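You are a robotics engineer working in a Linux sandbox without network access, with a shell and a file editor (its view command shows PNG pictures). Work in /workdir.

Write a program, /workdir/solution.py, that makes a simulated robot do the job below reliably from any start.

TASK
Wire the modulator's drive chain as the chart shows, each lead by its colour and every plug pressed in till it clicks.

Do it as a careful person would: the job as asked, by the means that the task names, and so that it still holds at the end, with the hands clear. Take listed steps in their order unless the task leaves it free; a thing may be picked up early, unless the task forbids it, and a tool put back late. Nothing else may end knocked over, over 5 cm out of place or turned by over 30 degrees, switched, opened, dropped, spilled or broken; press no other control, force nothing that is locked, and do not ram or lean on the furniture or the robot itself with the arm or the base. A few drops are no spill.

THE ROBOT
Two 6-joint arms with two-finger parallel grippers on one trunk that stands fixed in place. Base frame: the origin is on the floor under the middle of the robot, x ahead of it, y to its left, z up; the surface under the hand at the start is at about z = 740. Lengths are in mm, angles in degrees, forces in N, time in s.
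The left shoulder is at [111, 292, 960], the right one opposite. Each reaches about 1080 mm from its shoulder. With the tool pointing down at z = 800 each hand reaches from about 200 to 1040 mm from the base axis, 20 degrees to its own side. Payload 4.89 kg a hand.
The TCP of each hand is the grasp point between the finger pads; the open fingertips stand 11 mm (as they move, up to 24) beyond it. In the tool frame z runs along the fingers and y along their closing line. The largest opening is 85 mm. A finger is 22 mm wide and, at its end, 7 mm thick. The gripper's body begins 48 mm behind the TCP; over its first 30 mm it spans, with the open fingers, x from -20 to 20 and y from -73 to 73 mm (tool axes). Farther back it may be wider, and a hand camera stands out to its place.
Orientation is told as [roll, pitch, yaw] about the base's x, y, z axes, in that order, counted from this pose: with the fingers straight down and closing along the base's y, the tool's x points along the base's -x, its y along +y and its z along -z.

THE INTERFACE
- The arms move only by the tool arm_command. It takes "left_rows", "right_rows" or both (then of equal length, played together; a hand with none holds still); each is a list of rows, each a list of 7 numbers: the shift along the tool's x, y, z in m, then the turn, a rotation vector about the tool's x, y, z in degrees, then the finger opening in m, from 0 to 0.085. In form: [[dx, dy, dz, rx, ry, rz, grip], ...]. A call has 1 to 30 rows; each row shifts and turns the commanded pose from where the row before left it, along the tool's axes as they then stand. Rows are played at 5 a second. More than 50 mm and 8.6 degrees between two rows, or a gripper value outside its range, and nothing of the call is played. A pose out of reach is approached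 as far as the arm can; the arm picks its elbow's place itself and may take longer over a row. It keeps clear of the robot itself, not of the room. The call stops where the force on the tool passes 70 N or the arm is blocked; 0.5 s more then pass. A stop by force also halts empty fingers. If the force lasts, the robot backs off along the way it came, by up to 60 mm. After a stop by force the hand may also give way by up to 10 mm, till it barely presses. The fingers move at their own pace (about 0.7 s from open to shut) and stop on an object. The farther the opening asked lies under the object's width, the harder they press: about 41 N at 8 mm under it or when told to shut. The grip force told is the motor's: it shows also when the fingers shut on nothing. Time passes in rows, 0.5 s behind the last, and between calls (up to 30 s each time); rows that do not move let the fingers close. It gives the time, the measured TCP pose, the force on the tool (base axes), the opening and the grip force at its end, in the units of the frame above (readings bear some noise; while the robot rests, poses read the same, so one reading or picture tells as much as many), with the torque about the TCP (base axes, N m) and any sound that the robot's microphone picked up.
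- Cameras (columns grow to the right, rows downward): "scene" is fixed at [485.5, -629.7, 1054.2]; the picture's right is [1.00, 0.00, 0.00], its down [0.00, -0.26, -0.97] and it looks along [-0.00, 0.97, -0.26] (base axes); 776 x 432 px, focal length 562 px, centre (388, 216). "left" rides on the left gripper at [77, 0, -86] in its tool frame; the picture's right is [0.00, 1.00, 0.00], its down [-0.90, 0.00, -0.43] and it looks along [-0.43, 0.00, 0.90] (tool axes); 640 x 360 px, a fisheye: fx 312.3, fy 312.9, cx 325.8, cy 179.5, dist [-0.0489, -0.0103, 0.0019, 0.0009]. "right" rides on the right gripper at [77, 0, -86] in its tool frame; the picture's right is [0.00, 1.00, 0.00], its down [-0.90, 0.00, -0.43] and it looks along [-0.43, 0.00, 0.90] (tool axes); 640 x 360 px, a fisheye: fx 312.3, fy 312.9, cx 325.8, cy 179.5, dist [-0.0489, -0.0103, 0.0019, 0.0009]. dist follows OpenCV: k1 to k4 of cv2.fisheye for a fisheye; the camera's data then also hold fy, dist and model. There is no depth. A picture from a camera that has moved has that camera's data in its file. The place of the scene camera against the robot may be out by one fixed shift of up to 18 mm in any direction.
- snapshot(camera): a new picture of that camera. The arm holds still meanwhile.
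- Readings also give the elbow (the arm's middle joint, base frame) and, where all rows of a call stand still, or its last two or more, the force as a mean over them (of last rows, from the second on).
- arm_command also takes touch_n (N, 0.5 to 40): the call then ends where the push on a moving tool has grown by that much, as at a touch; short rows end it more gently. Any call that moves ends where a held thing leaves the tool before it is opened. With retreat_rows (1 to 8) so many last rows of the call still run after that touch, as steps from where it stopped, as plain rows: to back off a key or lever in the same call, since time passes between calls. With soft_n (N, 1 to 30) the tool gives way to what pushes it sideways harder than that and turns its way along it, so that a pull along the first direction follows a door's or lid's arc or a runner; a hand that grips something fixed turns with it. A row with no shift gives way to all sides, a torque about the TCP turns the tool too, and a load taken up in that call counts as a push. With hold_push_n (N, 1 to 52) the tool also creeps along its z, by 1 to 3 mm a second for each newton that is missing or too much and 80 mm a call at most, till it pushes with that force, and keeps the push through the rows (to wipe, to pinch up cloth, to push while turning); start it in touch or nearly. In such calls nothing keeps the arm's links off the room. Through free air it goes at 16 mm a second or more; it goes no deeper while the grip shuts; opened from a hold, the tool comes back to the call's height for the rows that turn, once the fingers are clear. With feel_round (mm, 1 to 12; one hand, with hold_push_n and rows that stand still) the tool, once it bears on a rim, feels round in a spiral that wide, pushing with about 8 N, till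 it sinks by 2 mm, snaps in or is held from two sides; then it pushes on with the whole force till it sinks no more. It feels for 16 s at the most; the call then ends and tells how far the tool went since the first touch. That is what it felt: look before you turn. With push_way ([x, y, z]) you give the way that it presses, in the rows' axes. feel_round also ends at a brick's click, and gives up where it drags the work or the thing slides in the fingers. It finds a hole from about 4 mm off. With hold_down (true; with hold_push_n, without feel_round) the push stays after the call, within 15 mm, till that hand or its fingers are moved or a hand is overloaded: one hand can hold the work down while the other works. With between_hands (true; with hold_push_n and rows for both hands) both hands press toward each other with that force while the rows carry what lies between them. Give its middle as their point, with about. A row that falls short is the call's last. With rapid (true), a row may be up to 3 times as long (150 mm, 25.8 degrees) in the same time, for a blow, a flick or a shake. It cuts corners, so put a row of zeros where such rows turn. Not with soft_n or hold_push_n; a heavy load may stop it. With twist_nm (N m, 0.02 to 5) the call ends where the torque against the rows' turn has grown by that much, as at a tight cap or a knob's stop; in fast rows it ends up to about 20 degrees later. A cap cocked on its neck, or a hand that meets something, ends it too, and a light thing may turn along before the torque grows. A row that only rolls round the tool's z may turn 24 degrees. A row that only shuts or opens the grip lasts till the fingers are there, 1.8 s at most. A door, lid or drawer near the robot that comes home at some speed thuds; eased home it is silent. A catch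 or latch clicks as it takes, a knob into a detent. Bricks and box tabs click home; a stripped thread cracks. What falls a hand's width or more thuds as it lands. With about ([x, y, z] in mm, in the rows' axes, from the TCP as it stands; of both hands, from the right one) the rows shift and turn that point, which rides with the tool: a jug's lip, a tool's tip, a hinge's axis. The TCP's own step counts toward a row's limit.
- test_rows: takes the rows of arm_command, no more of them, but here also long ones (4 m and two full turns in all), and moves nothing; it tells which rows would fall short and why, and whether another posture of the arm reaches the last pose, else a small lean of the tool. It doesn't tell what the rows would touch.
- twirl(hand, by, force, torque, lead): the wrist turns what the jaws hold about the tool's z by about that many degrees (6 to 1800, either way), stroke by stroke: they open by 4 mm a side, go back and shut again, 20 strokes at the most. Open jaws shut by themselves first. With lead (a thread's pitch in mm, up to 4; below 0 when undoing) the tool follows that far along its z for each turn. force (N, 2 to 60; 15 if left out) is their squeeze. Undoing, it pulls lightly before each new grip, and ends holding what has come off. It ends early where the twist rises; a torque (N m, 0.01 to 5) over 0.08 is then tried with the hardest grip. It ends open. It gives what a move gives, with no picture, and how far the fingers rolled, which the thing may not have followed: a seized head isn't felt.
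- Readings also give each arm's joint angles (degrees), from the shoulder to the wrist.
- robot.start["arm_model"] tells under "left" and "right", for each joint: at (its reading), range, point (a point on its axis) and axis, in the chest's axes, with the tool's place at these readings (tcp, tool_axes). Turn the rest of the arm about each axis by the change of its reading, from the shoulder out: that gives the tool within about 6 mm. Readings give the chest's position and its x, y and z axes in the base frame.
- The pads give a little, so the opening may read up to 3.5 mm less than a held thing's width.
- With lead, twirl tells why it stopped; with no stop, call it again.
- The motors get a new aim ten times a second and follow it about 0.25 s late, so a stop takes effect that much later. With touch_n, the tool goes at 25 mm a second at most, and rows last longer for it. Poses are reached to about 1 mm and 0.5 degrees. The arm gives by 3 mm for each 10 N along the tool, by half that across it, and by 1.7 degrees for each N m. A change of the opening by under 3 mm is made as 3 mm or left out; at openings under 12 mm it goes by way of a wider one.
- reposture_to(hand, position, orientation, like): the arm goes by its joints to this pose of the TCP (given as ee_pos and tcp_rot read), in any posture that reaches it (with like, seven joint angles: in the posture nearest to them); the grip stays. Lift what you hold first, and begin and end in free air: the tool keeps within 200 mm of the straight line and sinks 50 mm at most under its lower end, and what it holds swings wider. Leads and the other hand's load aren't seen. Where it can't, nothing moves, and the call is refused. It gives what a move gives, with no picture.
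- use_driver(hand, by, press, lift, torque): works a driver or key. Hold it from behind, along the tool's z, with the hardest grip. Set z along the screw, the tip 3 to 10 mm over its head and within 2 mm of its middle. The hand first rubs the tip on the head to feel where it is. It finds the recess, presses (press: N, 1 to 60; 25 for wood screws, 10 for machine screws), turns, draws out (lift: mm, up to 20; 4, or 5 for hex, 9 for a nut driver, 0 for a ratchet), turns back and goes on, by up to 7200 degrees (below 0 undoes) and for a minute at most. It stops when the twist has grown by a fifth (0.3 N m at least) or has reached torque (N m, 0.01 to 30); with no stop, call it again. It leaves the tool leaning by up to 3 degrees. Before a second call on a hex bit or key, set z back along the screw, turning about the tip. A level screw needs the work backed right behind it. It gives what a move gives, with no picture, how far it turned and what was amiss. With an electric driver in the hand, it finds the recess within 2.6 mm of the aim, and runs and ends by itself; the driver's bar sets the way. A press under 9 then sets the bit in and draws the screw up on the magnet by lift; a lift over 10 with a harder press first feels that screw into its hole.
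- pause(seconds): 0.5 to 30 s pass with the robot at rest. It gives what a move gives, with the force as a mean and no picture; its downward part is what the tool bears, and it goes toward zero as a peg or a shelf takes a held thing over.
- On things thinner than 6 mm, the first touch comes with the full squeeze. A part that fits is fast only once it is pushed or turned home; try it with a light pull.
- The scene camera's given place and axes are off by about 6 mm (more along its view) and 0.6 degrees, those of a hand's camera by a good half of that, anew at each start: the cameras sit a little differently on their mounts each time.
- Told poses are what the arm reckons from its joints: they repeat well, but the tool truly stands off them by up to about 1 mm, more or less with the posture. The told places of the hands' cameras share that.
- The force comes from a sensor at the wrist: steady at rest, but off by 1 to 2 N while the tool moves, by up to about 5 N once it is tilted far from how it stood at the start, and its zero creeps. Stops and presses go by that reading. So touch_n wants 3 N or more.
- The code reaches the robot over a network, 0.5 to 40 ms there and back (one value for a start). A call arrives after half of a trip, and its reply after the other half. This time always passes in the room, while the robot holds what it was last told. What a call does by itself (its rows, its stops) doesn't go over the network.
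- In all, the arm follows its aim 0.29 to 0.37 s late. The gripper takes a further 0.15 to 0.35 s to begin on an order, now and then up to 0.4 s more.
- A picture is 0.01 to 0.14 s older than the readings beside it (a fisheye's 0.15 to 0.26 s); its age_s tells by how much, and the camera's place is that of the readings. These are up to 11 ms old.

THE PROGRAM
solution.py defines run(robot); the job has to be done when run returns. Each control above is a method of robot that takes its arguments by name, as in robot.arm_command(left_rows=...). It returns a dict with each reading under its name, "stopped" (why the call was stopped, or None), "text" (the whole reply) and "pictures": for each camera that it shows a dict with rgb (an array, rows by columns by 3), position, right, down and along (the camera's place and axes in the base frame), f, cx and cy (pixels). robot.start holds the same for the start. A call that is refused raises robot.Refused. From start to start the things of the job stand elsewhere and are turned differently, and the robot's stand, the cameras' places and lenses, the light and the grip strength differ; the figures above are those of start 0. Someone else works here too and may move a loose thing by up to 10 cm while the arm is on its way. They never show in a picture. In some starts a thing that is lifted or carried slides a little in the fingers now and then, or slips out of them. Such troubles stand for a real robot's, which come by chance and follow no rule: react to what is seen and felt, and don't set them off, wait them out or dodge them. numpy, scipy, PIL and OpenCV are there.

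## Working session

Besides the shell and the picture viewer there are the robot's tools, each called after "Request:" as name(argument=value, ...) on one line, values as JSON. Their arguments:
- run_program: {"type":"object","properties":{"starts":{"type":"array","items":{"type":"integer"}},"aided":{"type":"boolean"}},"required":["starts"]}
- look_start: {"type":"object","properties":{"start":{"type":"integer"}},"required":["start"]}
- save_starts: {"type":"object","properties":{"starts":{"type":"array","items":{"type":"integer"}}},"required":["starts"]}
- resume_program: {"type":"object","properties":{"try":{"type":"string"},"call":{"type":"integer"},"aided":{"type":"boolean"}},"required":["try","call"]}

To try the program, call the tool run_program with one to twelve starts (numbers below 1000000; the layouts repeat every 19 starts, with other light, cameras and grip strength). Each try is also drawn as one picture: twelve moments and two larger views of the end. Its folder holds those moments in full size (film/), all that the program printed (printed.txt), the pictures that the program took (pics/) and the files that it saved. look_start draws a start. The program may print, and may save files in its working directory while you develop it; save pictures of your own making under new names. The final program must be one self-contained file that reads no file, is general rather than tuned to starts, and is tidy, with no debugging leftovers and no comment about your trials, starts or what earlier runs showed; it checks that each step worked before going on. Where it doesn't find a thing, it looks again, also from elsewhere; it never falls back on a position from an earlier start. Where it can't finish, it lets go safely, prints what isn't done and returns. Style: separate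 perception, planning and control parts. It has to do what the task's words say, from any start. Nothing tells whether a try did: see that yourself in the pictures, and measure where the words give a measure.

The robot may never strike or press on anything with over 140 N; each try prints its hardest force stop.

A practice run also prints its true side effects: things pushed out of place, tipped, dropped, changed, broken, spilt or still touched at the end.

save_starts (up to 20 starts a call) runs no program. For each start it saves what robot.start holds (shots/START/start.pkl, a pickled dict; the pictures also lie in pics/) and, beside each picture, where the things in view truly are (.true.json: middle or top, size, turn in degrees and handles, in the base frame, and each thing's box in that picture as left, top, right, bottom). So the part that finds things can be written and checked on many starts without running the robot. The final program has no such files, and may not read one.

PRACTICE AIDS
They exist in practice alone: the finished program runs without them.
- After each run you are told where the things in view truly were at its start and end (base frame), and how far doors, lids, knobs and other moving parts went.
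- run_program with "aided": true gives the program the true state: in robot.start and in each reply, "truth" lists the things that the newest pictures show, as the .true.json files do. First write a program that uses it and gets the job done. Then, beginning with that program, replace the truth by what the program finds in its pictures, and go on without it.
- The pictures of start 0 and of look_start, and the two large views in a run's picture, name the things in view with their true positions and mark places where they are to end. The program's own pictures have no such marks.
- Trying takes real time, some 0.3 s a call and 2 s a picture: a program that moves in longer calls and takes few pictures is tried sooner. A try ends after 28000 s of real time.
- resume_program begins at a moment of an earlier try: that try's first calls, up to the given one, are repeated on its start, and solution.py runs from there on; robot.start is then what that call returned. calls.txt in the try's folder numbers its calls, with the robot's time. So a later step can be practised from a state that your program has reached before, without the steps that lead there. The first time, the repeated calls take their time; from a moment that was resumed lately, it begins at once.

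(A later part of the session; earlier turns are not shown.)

```bash
cd /workdir && wc -l src/*.py && cat src/00_head.py src/10_geometry.py
```

```text
   53 src/00_head.py
  221 src/10_geometry.py
   95 src/20_rail.py
  214 src/30_plugs.py
  318 src/40_plan.py
   81 src/50_hand.py
  115 src/60_scout.py
  363 src/70_job.py
 1460 total
"""Wires the modulator's drive chain: five coax leads, each into the two jacks that the chart gives.

The left hand does the work with its own camera. It takes a lying plug with its fingers leaning by
45 degrees, turns a quarter turn so that the pin points down, feels for the hole, sets the plug in
and presses on its back till it clicks. A plug that can't be taken where it lies is moved first.
Lengths are in mm, angles in degrees, forces in N, and places in the base frame.
"""

from functools import lru_cache

import cv2
import numpy as np
from scipy.optimize import least_squares
from scipy.spatial.transform import Rotation

# The modules' jacks along the rail, by their distance from the first one.
JACKS = {
    "pulser out": 0.0, "switch gate": 65.0, "switch in": 105.0, "switch out": 145.0,
    "oscillator out": 217.5, "attenuator in": 290.0, "attenuator out": 330.0,
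    "amplifier in": 387.0, "amplifier out": 433.0, "load in": 505.0,
}
CHART = {
    "red": ("oscillator out", "attenuator in"),
    "yellow": ("attenuator out", "switch in"),
    "green": ("pulser out", "switch gate"),
    "blue": ("switch out", "amplifier in"),
    "white": ("amplifier out", "load in"),
}
PARTNER = {name: other for pair in CHART.values() for name, other in (pair, pair[::-1])}
JACK_PLACES = np.array(list(JACKS.values()))

TABLE_Z = 740.0
MODULE_HEIGHT, MODULE_DEPTH, RING_HEIGHT = 36.0, 74.0, 1.8
PLATE_HEIGHT, PLATE_DEPTH = 4.0, 104.0

# From the first jack: the table's left edge and the wall beside it; from the row: the front edge.
LEFT_EDGE, LEFT_WALL, FRONT_EDGE = -135.0, -160.0, -323.0

# A plug, measured from its pin's tip: the gold collar, then the coloured body and its taper.
PLUG_LENGTH, PLUG_RADIUS, END_RADIUS = 40.0, 7.0, 3.5
COLLAR_FROM, COLLAR_TO, TAPER_FROM = 10.0, 15.0, 34.5
SEATED_DEPTH, CORD_RADIUS = 9.5, 1.7

# The hand, in the tool frame.
CAMERA_PLACE = np.array([77.0, 0.0, -86.0])
CAMERA_PITCH = 25.5
PAD_HALF, PAD_END, WIDE_OPEN = 11.0, 24.0, 85.0

# Where the pads' lowest edge lies on a plug that is taken for plugging in.
GRIP_BEHIND_TIP, GRIP_UNDER_AXIS = 31.0, 5.3

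# The room that the elbow, the forearm's end and the two wrist joints need around them.
LINK_RADII = np.array([64.0, 72.0, 72.0, 72.0])


# ----------------------------------------------------------------------------------------------
# Geometry
# ----------------------------------------------------------------------------------------------

UP = np.array([0.0, 0.0, 1.0])
TOOL_DOWN = np.diag([-1.0, 1.0, -1.0])


def unit(v):
    v = np.asarray(v, float)
    return v / (np.linalg.norm(v, axis=-1, keepdims=True) + 1e-12)


def heading(degrees):
    """The level unit vector at this angle from the base's x."""
    return np.array([np.cos(np.radians(degrees)), np.sin(np.radians(degrees)), 0.0])


def bearing(v):
    return float(np.degrees(np.arctan2(v[1], v[0])))


def elevation(v):
    return float(np.degrees(np.arctan2(v[2], np.hypot(v[0], v[1]))))


def rising(yaw, rise):
    """The unit vector at this bearing and elevation."""
    return np.cos(np.radians(rise)) * heading(yaw) + np.sin(np.radians(rise)) * UP


def wrap(degrees):
    return (degrees + 180.0) % 360.0 - 180.0


def ramp(value, low, high):
    return np.clip((value - low) / (high - low), 0.0, 1.0)


def level_distance(a, b):
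    return np.linalg.norm((np.asarray(a) - b)[..., :2], axis=-1)


class Pose:
    """The TCP's place and the hand's angles; a positive pitch leans the fingers toward the camera's side."""

    def __init__(self, place, pitch, yaw, roll=0.0):
        self.place = np.array(place, float)
        self.pitch, self.yaw, self.roll = self.angles = np.array([pitch, yaw, roll], float)
        self.axes = Rotation.from_euler("xyz", [roll, pitch, yaw], degrees=True).as_matrix() @ TOOL_DOWN

    @classmethod
    def putting(cls, local, point, *angles):
        """The pose at these angles that puts a point of the tool frame at a point in space."""
        pose = cls(point, *angles)
        return pose.moved(-pose.axes @ local)

    def point(self, local):
        return self.place + np.asarray(local, float) @ self.axes.T

    def moved(self, by):
        return Pose(self.place + by, *self.angles)

    def toward(self, other, part):
        return Pose(self.place + part * (other.place - self.place), *(self.angles + part * (other.angles - self.angles)))

    def turn_to(self, other):
        """The rotation vector (degrees, in this pose's axes) that leads to the other's axes."""
        return Rotation.from_matrix(self.axes.T @ other.axes).as_rotvec(degrees=True)

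    def steps_through(self, poses, step, turn_step):
        """Even steps from this pose through the others."""
        steps = []
        for start, end in zip([self, *poses], poses):
            count = max(1.0, np.linalg.norm(end.place - start.place) / step,
                        np.linalg.norm(end.angles - start.angles) / turn_step)
            steps += [start.toward(end, part) for part in np.linspace(0, 1, int(np.ceil(count)) + 1)[1:]]
        return steps


class Arm:
    """The left arm's links, to tell what it reaches and where its wrist then stands."""

    def __init__(self, start):
        model, chest_axes = start["arm_model"]["left"], np.array(start["chest axes"], float)
        points = np.array(start["chest position"]) + np.array([*model["point"], model["tcp"]]) @ chest_axes
        axes = np.array(model["axis"]) @ chest_axes
        across = axes[1]
        self.shoulder = points[0]
        self.fore_aside, self.wrist_aside = (points[4:6] - points[0]) @ across
        self.upper, self.fore = (np.linalg.norm(np.cross(points[b] - points[a], across)) for a, b in ((1, 3), (3, 4)))
        self.wrist, self.tool = np.abs(axes[5:] @ (points[7] - points[5]))

    def _plane(self, pose):
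        """The wrist's middle, the bearing of the arm's plane, and the last joint's angle."""
        middle = pose.point([0, 0, -self.tool])
        radius = max(level_distance(middle, self.shoulder), abs(self.wrist_aside))
        pan = bearing(middle - self.shoulder) - np.degrees(np.arcsin(self.wrist_aside / radius))
        across, (_, y, z) = heading(pan + 90), pose.axes.T
        return middle, pan, np.degrees(np.arctan2(-z @ np.cross(across, y), across @ y))

    def untwisted(self, pose):
        """The same pose with its yaw counted the way that the last joint has to turn."""
        _, pan, twist = self._plane(pose)
        return Pose(pose.place, pose.pitch, pan + twist + wrap(pose.yaw - pan - twist), pose.roll)

    def links(self, pose):
        """The elbow, the forearm's end and the two wrist joints, and whether the pose is within easy reach."""
        middle, pan, twist = self._plane(pose)
        across = heading(pan + 90)
        joint = middle - self.wrist * unit(np.cross(pose.axes[:, 2], across))
        root, end = self.shoulder + self.fore_aside * across, joint + (self.fore_aside - self.wrist_aside) * across
        stretch, way = np.linalg.norm(end - root), unit(end - root)
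        ahead = min((stretch ** 2 + self.upper ** 2 - self.fore ** 2) / (2 * stretch), self.upper)
        elbow = root + ahead * way + np.sqrt(self.upper ** 2 - ahead ** 2) * np.cross(way, across)
        easy = abs(twist) < 168 and 160 < stretch < self.upper + self.fore - 12 and level_distance(middle, self.shoulder) > 200
        return np.array([elbow, end, joint, middle]), easy


def pad_end(opening):
    return PAD_END - 13.0 * (opening / WIDE_OPEN) ** 2


def hand_boxes(opening):
    """The hand as boxes (low corner, high corner) in the tool frame; the fingers' boxes come first."""
    half, end = opening / 2.0, pad_end(opening)
    boxes = []
    for x, y0, y1, z0, z1 in ((PAD_HALF, half, half + 7.5, end - 20, end),
                              (PAD_HALF, half, half + 12, end - 40, end - 16),
                              (15, half, half + 25, end - 62, end - 38),
                              (20, half + 8, max(half + 32, 50), end - 80, end - 50)):
        boxes += [((-x, y0, z0), (x, y1, z1)), ((-x, -y1, z0), (x, -y0, z1))]
    boxes += [((-20, -68, -100), (20, 68, -56)), ((-38, -38, -240), (38, 38, -100)),
              ((-55, -22, -122), (-34, 22, -84)), ((38, -22, -125), (100, 22, -84))]
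    return np.array(boxes, float)


def box_points(box, spacing):
    ticks = [np.linspace(a, b, int(np.ceil((b - a) / spacing)) + 1) for a, b in zip(*box)]
    return np.stack(np.meshgrid(*ticks), -1).reshape(-1, 3)


@lru_cache(maxsize=None)
def hand_points(opening):
    """Points all over the pads, and all over the rest of the hand."""
    boxes = hand_boxes(opening)
    return (np.vstack([box_points(box, 6.0) for box in boxes[:4]]),
            np.vstack([box_points(box, 15.0) for box in boxes[4:]]))


class View:
    """A fisheye picture with its camera, corrected by the mount's error (shift, turn, zoom)."""

    def __init__(self, picture, mount=None):
        self.picture = picture
        self.maps = {}
        mount = np.zeros(7) if mount is None else mount
        told = np.array([picture["right"], picture["down"], picture["along"]], float).T
        u, _, vt = np.linalg.svd(told)
        told = u @ vt
        self.eye = np.asarray(picture["position"], float) + told @ mount[:3]
        self.axes = told @ Rotation.from_rotvec(mount[3:6], degrees=True).as_matrix()
        self.focal = np.array([picture["f"], picture["fy"]], float) * (1.0 + mount[6] / 100.0)
        self.centre = np.array([picture["cx"], picture["cy"]], float)
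        self.dist = np.asarray(picture["dist"], float)

    @property
    def rgb(self):
        return np.asarray(self.picture["rgb"], np.float32)

    def _stretch(self, angle):
        k, a2 = self.dist, angle * angle
        return 1.0 + a2 * (k[0] + a2 * (k[1] + a2 * (k[2] + a2 * k[3])))

    def project(self, points):
        local = (np.asarray(points, float) - self.eye) @ self.axes
        aside = np.hypot(local[..., 0], local[..., 1]) + 1e-9
        angle = np.minimum(np.arctan2(aside, local[..., 2]), 1.5)
        return self.centre + self.focal * local[..., :2] * (angle * self._stretch(angle) / aside)[..., None]

    def rays(self, pixels):
        flat = (np.asarray(pixels, float) - self.centre) / self.focal
        radius = np.linalg.norm(flat, axis=-1) + 1e-12
        angle = radius
        for _ in range(8):
            angle = radius / self._stretch(np.minimum(angle, 1.5))
        local = np.concatenate([flat * (np.sin(angle) / radius)[..., None], np.cos(angle)[..., None]], -1)
        return local @ self.axes.T

    def on_level(self, pixels, z):
        rays = self.rays(pixels)
        return self.eye + rays * ((z - self.eye[2]) / np.minimum(rays[..., 2], -1e-3))[..., None]

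    def shows(self, points, margin=4.0):
        pixels = self.project(points)
        size = np.array(self.picture["rgb"].shape[1::-1])
        inside = np.all((pixels > margin) & (pixels < size - 1 - margin), axis=-1)
        return inside & (np.linalg.norm(pixels - size / 2.0, axis=-1) < 0.485 * size[0] - margin)

    def sample(self, image, points):
        """The values of an image of this view at a grid of points in space."""
        pixels = self.project(points).astype(np.float32)
        flat = pixels.reshape(-1, pixels.shape[-2], 2) if pixels.ndim > 2 else pixels.reshape(1, -1, 2)
        values = cv2.remap(image, flat[..., 0], flat[..., 1], cv2.INTER_LINEAR)
        return values.reshape(pixels.shape[:-1] + image.shape[2:])


def level_grid(x_range, y_range, z, step):
    """Points on a level plane; rows run along x and columns along y."""
    x, y = np.meshgrid(np.arange(*x_range, step), np.arange(*y_range, step), indexing="ij")
    return np.stack([x, y, np.full_like(x, z, dtype=float)], -1).astype(float)


def peaks(score, floor, apart):
    """Rows and columns of the local maxima above the floor, best first."""
    top = cv2.dilate(score, np.ones((2 * apart + 1, 2 * apart + 1), np.uint8))
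    rows, cols = np.nonzero((score >= top) & (score > floor))
    order = np.argsort(-score[rows, cols])
    return rows[order], cols[order]
```

```bash
cd /workdir && cat src/40_plan.py
```

```text
# ----------------------------------------------------------------------------------------------
# Planning
# ----------------------------------------------------------------------------------------------

class Bench:
    """The rail's place, what has been plugged in, and the room that arm and hand have."""

    def __init__(self, jacks, arm):
        self.arm = arm
        self.jacks = dict(zip(JACKS, jacks))
        self.origin = jacks[0] - MODULE_HEIGHT * UP
        self.along = unit(jacks[-1] - jacks[0])
        self.back = np.cross(UP, self.along)
        self.yaw = bearing(self.back)
        self.table_z = float(self.origin[2])
        self.plugged, self.clicked = set(), set()
        self.clutter = []

    def point(self, along, back, height=0.0):
        return self.origin + along * self.along + back * self.back + height * UP

    def local(self, points):
        """Distances along the rail, behind the row of jacks and above the table."""
        offset = np.asarray(points) - self.origin
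        return offset @ self.along, offset @ self.back, offset[..., 2]

    def off_rail(self, points):
        """Level distances from the modules and from the plate that they stand on."""
        along, back, _ = self.local(points)
        beyond = np.abs(along - JACK_PLACES[-1] / 2) - JACK_PLACES[-1] / 2
        return (np.maximum(np.abs(back) - MODULE_DEPTH / 2, beyond - 31),
                np.maximum(np.abs(back) - PLATE_DEPTH / 2, beyond - 55))

    def ground(self, point):
        """The height of the table, the plate or the module under a point."""
        off_modules, off_plate = self.off_rail(point)
        return self.table_z + (MODULE_HEIGHT if off_modules < 0 else PLATE_HEIGHT if off_plate < 0 else 0.0)

    @staticmethod
    def side(name):
        """1 if the jack for the same lead's other end lies farther along the rail, else -1."""
        return np.sign(JACKS[PARTNER[name]] - JACKS[name])

    def open_jacks(self, colour):
        return [name for name in CHART[colour] if name not in self.plugged]

    def anchor(self, colour):
        """The jack that holds one end of a lead, or None."""
        return next((self.jacks[name] for name in CHART[colour] if name in self.plugged), None)

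    def room(self, pose, opening):
        """How far hand and arm stay from table, rail, plugged-in plugs, clutter, chart and wall."""
        links, easy = self.arm.links(pose)
        if not easy:
            return -100.0
        pads, rest = (pose.point(points) for points in hand_points(round(opening)))
        points = np.vstack([pads, rest])
        along, back, height = self.local(points)
        off_modules, off_plate = self.off_rail(points)
        gaps = [np.maximum(off_modules, height - MODULE_HEIGHT + 4), np.maximum(off_plate, height - 0.5),
                height[len(pads):] - 10, np.maximum(70 + 0.5 * height - back, height - 285), along - LEFT_WALL - 15]
        for name in self.plugged:
            aside = np.hypot(along - JACKS[name], back)
            gaps.append(np.maximum(aside - PLUG_RADIUS - 2, height - MODULE_HEIGHT - PLUG_LENGTH))
        for top, distance in self.clutter:
            gaps.append(np.maximum(distance[top.cells(points)], height - 55))
        along, back, height = self.local(links)
        gaps += [along - LEFT_WALL - LINK_RADII, height - LINK_RADII - 28,
                 np.maximum(82 + 0.5 * height - back, height - 273) - LINK_RADII]
        return float(min(gap.min() for gap in gaps))

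    def off_wall(self, pose):
        """The pose, moved along the rail if the arm would else come too near the wall."""
        for _ in range(3):
            lack = np.max(LEFT_WALL + LINK_RADII - self.local(self.arm.links(pose)[0])[0])
            if lack <= 0:
                break
            pose = pose.moved(min(lack, 60.0) * self.along)
        return pose

    def eased(self, pose, opening, margin):
        """The pose, moved toward the middle of the free space as far as it takes to have room."""
        middle = self.point(230, -150, max(pose.place[2] - self.table_z, 150.0))
        for part in np.arange(0.0, 1.0, 0.03):
            candidate = pose.moved(part * (middle - pose.place))
            if self.room(candidate, opening) >= margin:
                break
        return self.arm.untwisted(candidate)

    def viewpoint(self, target, distance, pitch, turn=0.0, slant=0.0):
        """A pose whose camera stands at this distance from the target, its line of sight slanted
        from the vertical away from the camera's side."""
        sight = np.sin(np.radians(slant)) * heading(self.yaw + turn) - np.cos(np.radians(slant)) * UP
        return self.eased(Pose.putting(CAMERA_PLACE, target - distance * sight, pitch, self.yaw + turn), WIDE_OPEN, 12)

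    def route(self, start, goal, opening, height=170.0):
        """Poses that lead to the goal: straight where that is short, else at a height above the table."""
        goal = self.arm.untwisted(goal)
        first, last = (pose.moved(max(self.table_z + height - pose.place[2], 0.0) * UP) for pose in (start, goal))
        middle = self.point(230, -140, max(first.place[2], last.place[2]) - self.table_z)
        routes = [[first, last, goal], [first, Pose(middle, *start.angles), Pose(middle, *goal.angles), last, goal]]
        if level_distance(start.place, goal.place) < 120 and np.linalg.norm(goal.angles - start.angles) < 35:
            routes.insert(0, [goal])
        enough = min(self.room(start, opening), self.room(goal, opening), 8.0) - 1.0
        return max(routes, key=lambda poses: min(enough, *(self.room(pose, opening)
                                                           for pose in start.steps_through(poses, 30.0, 12.0))))


class Grasp:
    """A way to take a plug or a cord: as the pads shut, their lowest edge lies at a point under it."""

    def __init__(self, point, pitch, yaw, opening, thickness):
        self.point, self.opening, self.thickness = np.asarray(point, float), opening, thickness
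        self.edge = np.array([-PAD_HALF * np.sign(pitch), 0.0, pad_end(thickness)])
        self.pose = Pose.putting(self.edge, self.point, pitch, yaw)
        self.pin_turn, self.pin_rise = 180.0, 0.0
        self.cost = 0.0

    def lying_plug(self, pose):
        """Where the plug of a leaning grasp should lie while the hand stands at this pose."""
        way, above = (rising(pose.yaw + 180, self.pin_rise + turn) for turn in (0, 90))
        return Plug(pose.point(self.edge) + GRIP_UNDER_AXIS * above + (GRIP_BEHIND_TIP - PLUG_LENGTH / 2) * way, way)

    @property
    def plugging_pitch(self):
        return self.pose.pitch - self.pin_rise - 90

    def swept(self, below):
        """The points, up to a height above the pads' edge, that the pads pass as they shut."""
        box = ((-PAD_HALF, self.thickness / 2, self.edge[2] - 24), (PAD_HALF, self.opening / 2 + 9, self.edge[2]))
        points = box_points(box, 1.5)
        points = self.pose.point(np.vstack([points, points * [1, -1, 1]]))
        return points[points[:, 2] < self.point[2] + below]


class Site:
    """What lies around a plug, for judging where the fingers can go."""

    def __init__(self, top, colour, plug, others):
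        self.top, self.colour, self.plug = top, colour, plug
        self.cord = top.trace_cord(colour, plug, 170.0)
        self.plugs = top.footprint(others, 1.0)
        self.leads = np.max([top.maps[name] for name in CHART], axis=0) > 0.45
        self.own = top.footprint([plug], 2.5)
        foreign = np.max([top.maps[name] for name in CHART if name not in (colour, "yellow", "white")], axis=0)
        self.crossed = np.sum((foreign > 0.5) & top.footprint([plug], -2.0)) * top.step ** 2 > 12

    def _area(self, mask, points):
        hit = np.zeros(mask.shape, np.uint8)
        hit[self.top.cells(points)] = 1
        size = int(np.ceil(1.5 / self.top.step))
        return float(np.sum(mask & (cv2.dilate(hit, np.ones((size, size), np.uint8)) > 0)) * self.top.step ** 2)

    def crowding(self, grasp, above_cords):
        """The area (square mm) of other plugs and of cords that the pads would meet."""
        if grasp.thickness > 2 * CORD_RADIUS:
            plugs, own = self.plugs & ~self.own, self.own
        else:
            plugs, own = self.plugs | self.own, level_distance(self.top.grid, grasp.point) < 2
            for point, way in self.cord:
                if level_distance(point, grasp.point) < 22:
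                    own |= level_distance(self.top.grid, point) < 4.2
        area = self._area(plugs, grasp.swept(12.0))
        return area + (0.15 if above_cords else 1.0) * self._area(self.leads & ~own, grasp.swept(6.0))


def first_with_room(bench, site, grasps, tolerance):
    """The cheapest of the grasps, counting their crowding, that the hand has room for."""
    best = None
    for grasp in sorted(grasps, key=lambda g: g.cost):
        if best is not None and grasp.cost >= best.cost:
            break
        if min(bench.room(grasp.pose.moved(lift * UP), grasp.opening) for lift in (0, 70)) > 3:
            crowding = site.crowding(grasp, grasp.point[2] - bench.ground(grasp.point) > 2 * CORD_RADIUS)
            grasp.cost += crowding
            if crowding <= tolerance and (best is None or grasp.cost < best.cost):
                best = grasp
    return best


def opening_for(thickness, askew):
    return round(thickness + 8 + 0.55 * abs(askew))


def leaning_grasps(bench, plug):
    """Grasps from which about a quarter turn of the hand brings the pin straight down."""
    rise, yaw = elevation(plug.way), bearing(-plug.way)
    point = plug.at(GRIP_BEHIND_TIP) - GRIP_UNDER_AXIS * rising(yaw + 180, rise + 90)
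    if abs(rise) < 4.5 and point[2] < bench.ground(point) + 3.8:
        rise, point[2] = 0.0, bench.ground(point)
    point[2] = max(point[2] - 0.6, bench.ground(point))
    grasps = []
    for lean in (45.0, 36.0):
        for askew in (0, 10, -10, 20, -20):
            grasps.append(Grasp(point, lean + rise, yaw + askew, opening_for(2 * PLUG_RADIUS, askew), 2 * PLUG_RADIUS))
            grasps[-1].pin_rise, grasps[-1].cost = rise, 0.5 * abs(askew) + 0.7 * abs(lean - 45) + 0.4 * abs(rise)
    return grasps


def plugging_grasp(bench, site, tolerance):
    plug = site.plug
    lies_well = -28 < elevation(plug.way) < 14 and plug.middle[2] - bench.ground(plug.middle) < 20
    if not lies_well or site.crossed and tolerance < 20:
        return None
    return first_with_room(bench, site, leaning_grasps(bench, plug), tolerance)


def shifting_grasp(bench, site, random):
    """Any grasp, on the plug or on its cord, that will do for moving the plug elsewhere."""
    plug, handles, grasps = site.plug, [], []
    for behind_tip in (25.0, 31.0, 18.0):
        point = plug.at(behind_tip)
        point[2] = max(point[2] - 5.5, bench.ground(point) + 2 * CORD_RADIUS + 0.7)
        handles.append((point, plug.way, 2 * PLUG_RADIUS, 0.3 * abs(behind_tip - 25)))
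    for index, (point, way) in list(enumerate(site.cord))[3::3]:
        handles.append((np.r_[point[:2], bench.ground(point)], way, 2 * CORD_RADIUS, 25 + 0.5 * index))
    for point, way, thickness, cost in handles:
        for pitch in (0.0, 20.0, -20.0, 35.0, -35.0, 48.0, 60.0):
            for askew in (0, 18, -18, 35, -35):
                for pin_turn in (180.0, 0.0):
                    grasp = Grasp(point, pitch, bearing(way) - pin_turn + askew, opening_for(thickness, askew), thickness)
                    grasp.pin_turn = pin_turn
                    grasp.cost = cost + 0.15 * abs(pitch) + 0.3 * abs(askew) + 10 * (pin_turn == 0) + random()
                    grasps.append(grasp)
    return first_with_room(bench, site, grasps, 150.0)


def free_table(bench, top, colour):
    """For each point of the table, how far the nearest thing is that isn't this lead."""
    along, back, _ = bench.local(top.grid)
    taken = np.max([top.maps[name] for name in CHART if name != colour], axis=0) > 0.4
    taken = cv2.morphologyEx(taken.astype(np.uint8), cv2.MORPH_OPEN, np.ones((2, 2), np.uint8)) > 0
    taken |= (bench.clutter[0][1] < 10) | (along < LEFT_EDGE + 20) | (back < FRONT_EDGE + 15)
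    return top.distance_to(taken)


def parking_grasp(bench, top, colour, grasp, others):
    """The grasp's like at a free spot of the table where the plug will be easy to take."""
    anchor, free, choices = bench.anchor(colour), free_table(bench, top, colour), []
    free = np.minimum(free, top.distance_to(top.footprint(others, 0.0)))
    on_cord = grasp.thickness < 2 * PLUG_RADIUS
    for along in np.arange(50.0, JACK_PLACES[-1] + 30, 12.0):
        for back in np.arange(-230.0, -120.0, 15.0):
            spot = bench.point(along, back)
            if anchor is None:
                way, cost = -bench.back, abs(level_distance(spot, grasp.point) - 90) / 8
            else:
                way, cost = unit((spot - anchor) * [1, 1, 0]), abs(level_distance(spot, anchor) - 185) / 3
                if level_distance(spot, anchor) > 215:
                    continue
            strip = spot + np.outer([-30, -15, 0, 15, 30], way)
            cost += 0.08 * abs(back + 185) - min(free[top.cells(strip)].min(), 35)
            choices.append((cost, spot - 35 * on_cord * way, way))
    for _, spot, way in sorted(choices, key=lambda choice: choice[0]):
        for turn in (0, 25, -25):
            point = np.r_[spot[:2], bench.table_z]
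            goal = Grasp(point, grasp.pose.pitch, bearing(way) + turn - grasp.pin_turn, grasp.opening, grasp.thickness)
            later = leaning_grasps(bench, Plug(point + 35 * on_cord * way, heading(bearing(way) + turn)))[0]
            if bench.room(goal.pose, goal.opening) > 4 and bench.room(later.pose, later.opening) > 8:
                return goal
    return None


def plan_landing(bench, top, colour):
    """The jack for a lead's first plug, and the spot on which its other plug is let down on the way.

    The spot lies aslant toward the lead's other jack, so that the cord passes well beside the first plug.
    """
    free, choices = free_table(bench, top, colour), []
    for name in CHART[colour]:
        foot = np.r_[bench.jacks[name][:2], bench.table_z]
        for turn in np.arange(20.0, 51.0, 5.0):
            way = heading(bench.yaw + 180 + bench.side(name) * turn)
            spot = foot + 235 * way
            cramped = bench.local(spot)[0] > JACK_PLACES[-1] + 20 or bench.room(Pose(spot + 410 * UP, 0, bench.yaw), 14) < 3
            later = leaning_grasps(bench, Plug(foot + 160 * way, way))[0]
            strip = foot + np.outer(np.arange(120, 240, 10), way)
            cost = 0.4 * abs(turn - 38) - np.minimum(free[top.cells(strip)], 30).mean()
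            choices.append((cost + 100 * cramped + 20 * (bench.room(later.pose, later.opening) < 8), name, spot))
    return min(choices, key=lambda choice: choice[0])[1:]


def plugging_angles(bench, name, pitch, tip, turn=0.0):
    """The hand's angles for setting a plug into a jack, turned from facing the rail as wished if there is room."""
    def room(angle):
        poses = (Pose.putting(tip, bench.jacks[name] + offset, pitch, bench.yaw + angle)
                 for offset in (-5 * UP, 60 * bench.back + 80 * UP))
        return min(8.0, *(bench.room(pose, 24) for pose in poses))

    return pitch, bench.yaw + max(sorted(range(-36, 37, 6), key=lambda angle: abs(angle - turn)), key=room)


def pressing_angles(bench, name, yaw):
    """The hand's angles for pressing on a plug's back: as nearly upright as the room allows."""
    def room(lean):
        pose = Pose.putting([0, 0, PAD_END], bench.jacks[name] + 28 * UP, lean[0], yaw, lean[1])
        return min(4.0, bench.room(pose, 8))

    pitch, roll = max(((0, 0), (0, 4), (0, 7), (-5, 7), (0, 10), (-8, 10), (-8, 13)), key=room)
    return pitch, yaw, roll


def loop_path(bench, name):
    """Places for a second plug's tip that leave the cord's loop behind the rail, clear of the jacks."""
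    start, span = JACKS[PARTNER[name]], JACKS[name] - JACKS[PARTNER[name]]
    if abs(span) < 120:
        path = ((1, -90, 170), (1, 20, 220), (1, 60, 195), (1, 60, 110), (1, 25, 80))
    else:
        path = ((0.6, -90, 150), (0.6, 20, 190), (0.65, 55, 170), (0.85, 50, 110), (1, 15, 85))
    return [bench.point(start + part * span, back, height) for part, back, height in path]


def search_pattern():
    """Offsets (ahead of the hand, beside it) at which to try a pin, likeliest first."""
    offsets = [(ahead, aside) for ahead in np.arange(-10.0, 10.1, 2.5) for aside in (0.0, -2.5, 2.5)]
    return sorted(offsets, key=lambda offset: np.hypot(offset[0], 2.4 * offset[1]))[:19]
```

```bash
cd /workdir && cat src/50_hand.py src/60_scout.py
```

```text
# ----------------------------------------------------------------------------------------------
# Control: one hand
# ----------------------------------------------------------------------------------------------

class Setback(Exception):
    """A step didn't work; the hand has to be freed and the bench looked over again."""


class Hand:
    """Moves one arm through poses in the base frame and keeps its last readings."""

    def __init__(self, robot, side):
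        self.robot, self.side = robot, side
        self.clicks = 0
        self.keep_clear = lambda pose: pose
        self.aim = Pose(np.zeros(3), 0, 0)
        self._read(robot.start)
        self.aim, self.opening = self.pose, min(self.width, WIDE_OPEN)

    def _read(self, reply):
        roll, pitch, yaw = reply[self.side + "_tcp_rot"]
        self.pose = Pose(reply[self.side + "_ee_pos"], pitch, self.aim.yaw + wrap(yaw - self.aim.yaw), roll)
        self.force = np.array(reply.get(self.side + "_mean force", reply[self.side + "_wrist_force"]), float)
        self.width = float(reply[self.side + "_width"])
        self.stopped = reply["stopped"]
        self.clicks += any(sound in str(reply.get("heard")) for sound in ("snap", "click"))

    def _play(self, steps, options):
        """Plays one call's rows and keeps track of the commanded pose, also where the call is stopped."""
        pairs = list(zip([self.aim, *steps], steps))
        rows = [[*map(float, a.axes.T @ (b.place - a.place) / 1000.0), *map(float, a.turn_to(b)), self.opening / 1000.0]
                for a, b in pairs]
        try:
            reply = self.robot.arm_command(**{self.side + "_rows": rows}, **options)
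        except self.robot.Refused as refusal:
            raise Setback("a move was refused: " + str(refusal)) from refusal
        self.aim = steps[-1]
        if reply["stopped"]:
            place = np.array(reply[self.side + "_ee_pos"])
            line = [a.toward(b, part) for a, b in pairs for part in np.linspace(0, 1, 21)]
            self.aim = min(line, key=lambda pose: np.linalg.norm(pose.place - place))
        self._read(reply)
        if self.stopped and "row's line" not in self.stopped:
            self.aim = self.pose

    def follow(self, poses, step=40.0, rest=0, loaded=False, **options):
        """Goes through the poses and rests for some rows; False if it was stopped or fell short."""
        steps = [self.keep_clear(pose) for pose in self.aim.steps_through(poses, step, 7.5)]
        steps = self.aim.steps_through(steps, 48.0, 8.0)
        steps += steps[-1:] * rest
        for first in range(0, len(steps), 30):
            self._play(steps[first:first + 30], options)
            if self.stopped:
                return False
        miss = np.linalg.norm(self.pose.place - self.aim.place), np.linalg.norm(self.pose.turn_to(self.aim))
        if not loaded and (miss[0] > 4.0 or miss[1] > 2.0):
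            self.aim = self.pose
            return miss[0] < 12.0 and miss[1] < 6.0
        return True

    def go(self, poses, **options):
        """Like follow, for a way that has to be free."""
        if not self.follow(poses, **options):
            raise Setback("the hand didn't get there: " + str(self.stopped))

    def shift(self, by, **options):
        return self.follow([self.aim.moved(by)], **options)

    def feel(self, by, newtons, step=1.5):
        """Moves slowly; True if it met something on the way."""
        self.shift(by, step=step, touch_n=newtons)
        return bool(self.stopped)

    def grip(self, opening, loaded=False):
        self.opening = float(opening)
        self.shift(np.zeros(3), rest=2, loaded=loaded)

    def picture(self):
        return self.robot.snapshot(camera=self.side)["pictures"][self.side]


# ----------------------------------------------------------------------------------------------
# Control: looking
# ----------------------------------------------------------------------------------------------

class Scout:
    """Carries the hand's camera about to find the rail, the plugs and what lies around them."""

    def __init__(self, hand, arm):
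        self.hand, self.arm = hand, arm
        self.mount = self.bench = self.table_tint = self.top = None
        self.plugs = {}
        self.not_plugs = []

    def travel(self, goal, opening):
        self.hand.opening = opening
        self.hand.go(self.bench.route(self.hand.aim, goal, opening), rest=2)

    def look(self):
        hand = self.hand
        view = View(hand.picture(), self.mount)
        if self.table_tint is None:
            strip = np.array([[self.bench.point(along, back) for along in range(0, 500, 5)]
                              for back in range(-280, -80, 5)])
            self.table_tint = np.median(tints(view.sample(view.rgb, strip))[view.shows(strip)], axis=0)
        view.maps = colour_maps(view.rgb, self.table_tint)
        view.maps["open"] = finger_mask(view, hand.pose, min(hand.width, WIDE_OPEN))
        return view

    def look_from(self, pose):
        self.travel(pose, WIDE_OPEN)
        return self.look()

    def find_rail(self):
        """Finds the row of jacks from above, then measures it and the camera's mount from close by."""
        views = []
        for x, y in ((560, 300), (640, 120), (700, 300), (500, 120)):
            self.hand.follow([Pose([x, y, 1030], 10, 0)], rest=2)
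            views.append(View(self.hand.picture()))
            rough = find_jack_row(views[-1:])
            rough = find_jack_row(views) if rough is None else rough
            if rough is None:
                continue
            self.bench, pictures = Bench(rough, self.arm), []
            for index, pitch, turn, slant in ((1, 20, 0, 5), (2, -35, 0, 45), (3, 5, 50, 20), (5, 30, 0, -15),
                                              (7, 5, -50, 20), (7, -35, 0, 45), (8, 15, 0, 10)):
                self.travel(self.bench.viewpoint(rough[index], 205.0, pitch, turn, slant), WIDE_OPEN)
                pictures.append(self.hand.picture())
            found = calibrate(pictures, rough)
            if found is not None:
                self.mount, self.bench = found[0], Bench(found[1], self.arm)
                self.hand.keep_clear = self.bench.off_wall
                note("rail", found[1][0], self.bench.yaw)
                return
        raise Setback("the row of jacks wasn't found")

    def survey(self, again=False):
        """Looks over the table in front of the rail for lying plugs and for things in the way."""
        bench = self.bench
        stations, distance = ((20.0, 160.0, 300.0, 440.0, 580.0), 300.0) if again else ((50.0, 270.0, 490.0), 370.0)
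        views = [self.look_from(bench.viewpoint(bench.point(along, -125), distance, 22))
                 for along in stations[::1 if bench.local(self.hand.aim.place)[0] < 270 else -1]]
        corners = np.array([bench.point(along, back) for along in (-150, 720) for back in (-330, 90)])
        (x0, y0, _), (x1, y1, _) = corners.min(axis=0), corners.max(axis=0)
        self.top = TopView(views, (x0, x1), (y0, y1), bench.table_z + CORD_RADIUS, 1.0)
        for colour in CHART:
            found = []
            for view in views if bench.open_jacks(colour) else []:
                for rough in spot_plugs(view, colour, (x0, x1), view.eye[1] + np.array([-190, 190]),
                                        bench.table_z + PLUG_RADIUS):
                    if bench.off_rail(rough.middle)[0] > 5 and not any(
                            name == colour and level_distance(place, rough.middle) < 8 for name, place in self.not_plugs):
                        plug = fit_plug([view], colour, rough, False)
                        plug.score += rough.score
                        found.append(plug)
            found = [plug for plug in distinct(found) if plug.score > (0.85 if again else 0.9)]
            found.sort(key=lambda plug: bench.off_rail(plug.middle)[1] < 12)
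            self.plugs[colour] = found[:len(bench.open_jacks(colour))]
        bulky = self.top.bulky(sum(self.plugs.values(), []))
        along, back, _ = bench.local(self.top.grid)
        bulky &= (back > FRONT_EDGE + 20) & (along > LEFT_EDGE + 30) & ((back < -75) | (along > JACK_PLACES[-1] + 75))
        bench.clutter = [(self.top, self.top.distance_to(bulky))]
        note("survey", {c[0]: [(*np.round(bench.local(p.middle)[:2]).astype(int), int(bearing(-p.way))) for p in v] for c, v in self.plugs.items() if bench.open_jacks(c)})

    def site(self, colour, plug, top=None):
        others = [other for other in sum(self.plugs.values(), []) if level_distance(other.middle, plug.middle) > 9]
        return Site(top or self.top, colour, plug, others)

    def inspect(self, colour, rough):
        """Measures a plug from two near views and gives its site."""
        bench = self.bench
        main = bench.viewpoint(rough.middle + 15 * bench.back, 195.0, 20)
        side = unit(np.cross(UP, rough.way))
        side *= np.sign(side @ (bench.point(250, -200) - rough.middle)) or 1.0
        views = [self.look_from(pose) for pose in (bench.eased(main.moved(80 * side), WIDE_OPEN, 12), main)]
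        x, y, z = rough.middle
        near = [plug for view in views[::-1] for plug in spot_plugs(view, colour, (x - 60, x + 60), (y - 60, y + 60), z)
                if level_distance(plug.middle, rough.middle) < 14]
        plug = max((fit_plug(views, colour, guess, True) for guess in near[:3]), key=lambda p: p.score, default=None)
        if plug is None or plug.score < 0.35:
            self.not_plugs.append((colour, rough.middle))
            raise Setback("no plug lies there")
        note("inspect", colour, bench.local(plug.middle), bearing(-plug.way), "rise", elevation(plug.way), plug.score)
        return self.site(colour, plug, TopView(views[1:], (x - 150, x + 150), (y - 150, y + 150),
                                               bench.table_z + CORD_RADIUS, 0.5))

    def empty_jacks(self):
        """The jacks whose holes show."""
        bench, empty = self.bench, set()
        for along in (70.0, 255.0, 440.0):
            view = self.look_from(bench.viewpoint(bench.point(along, 0, MODULE_HEIGHT), 260.0, -5, 0, 25))
            empty |= {name for name, jack in bench.jacks.items()
                      if abs(JACKS[name] - along) < 93 and sight_jack(view, jack + RING_HEIGHT * UP, 1.5) is not None}
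        return empty
```

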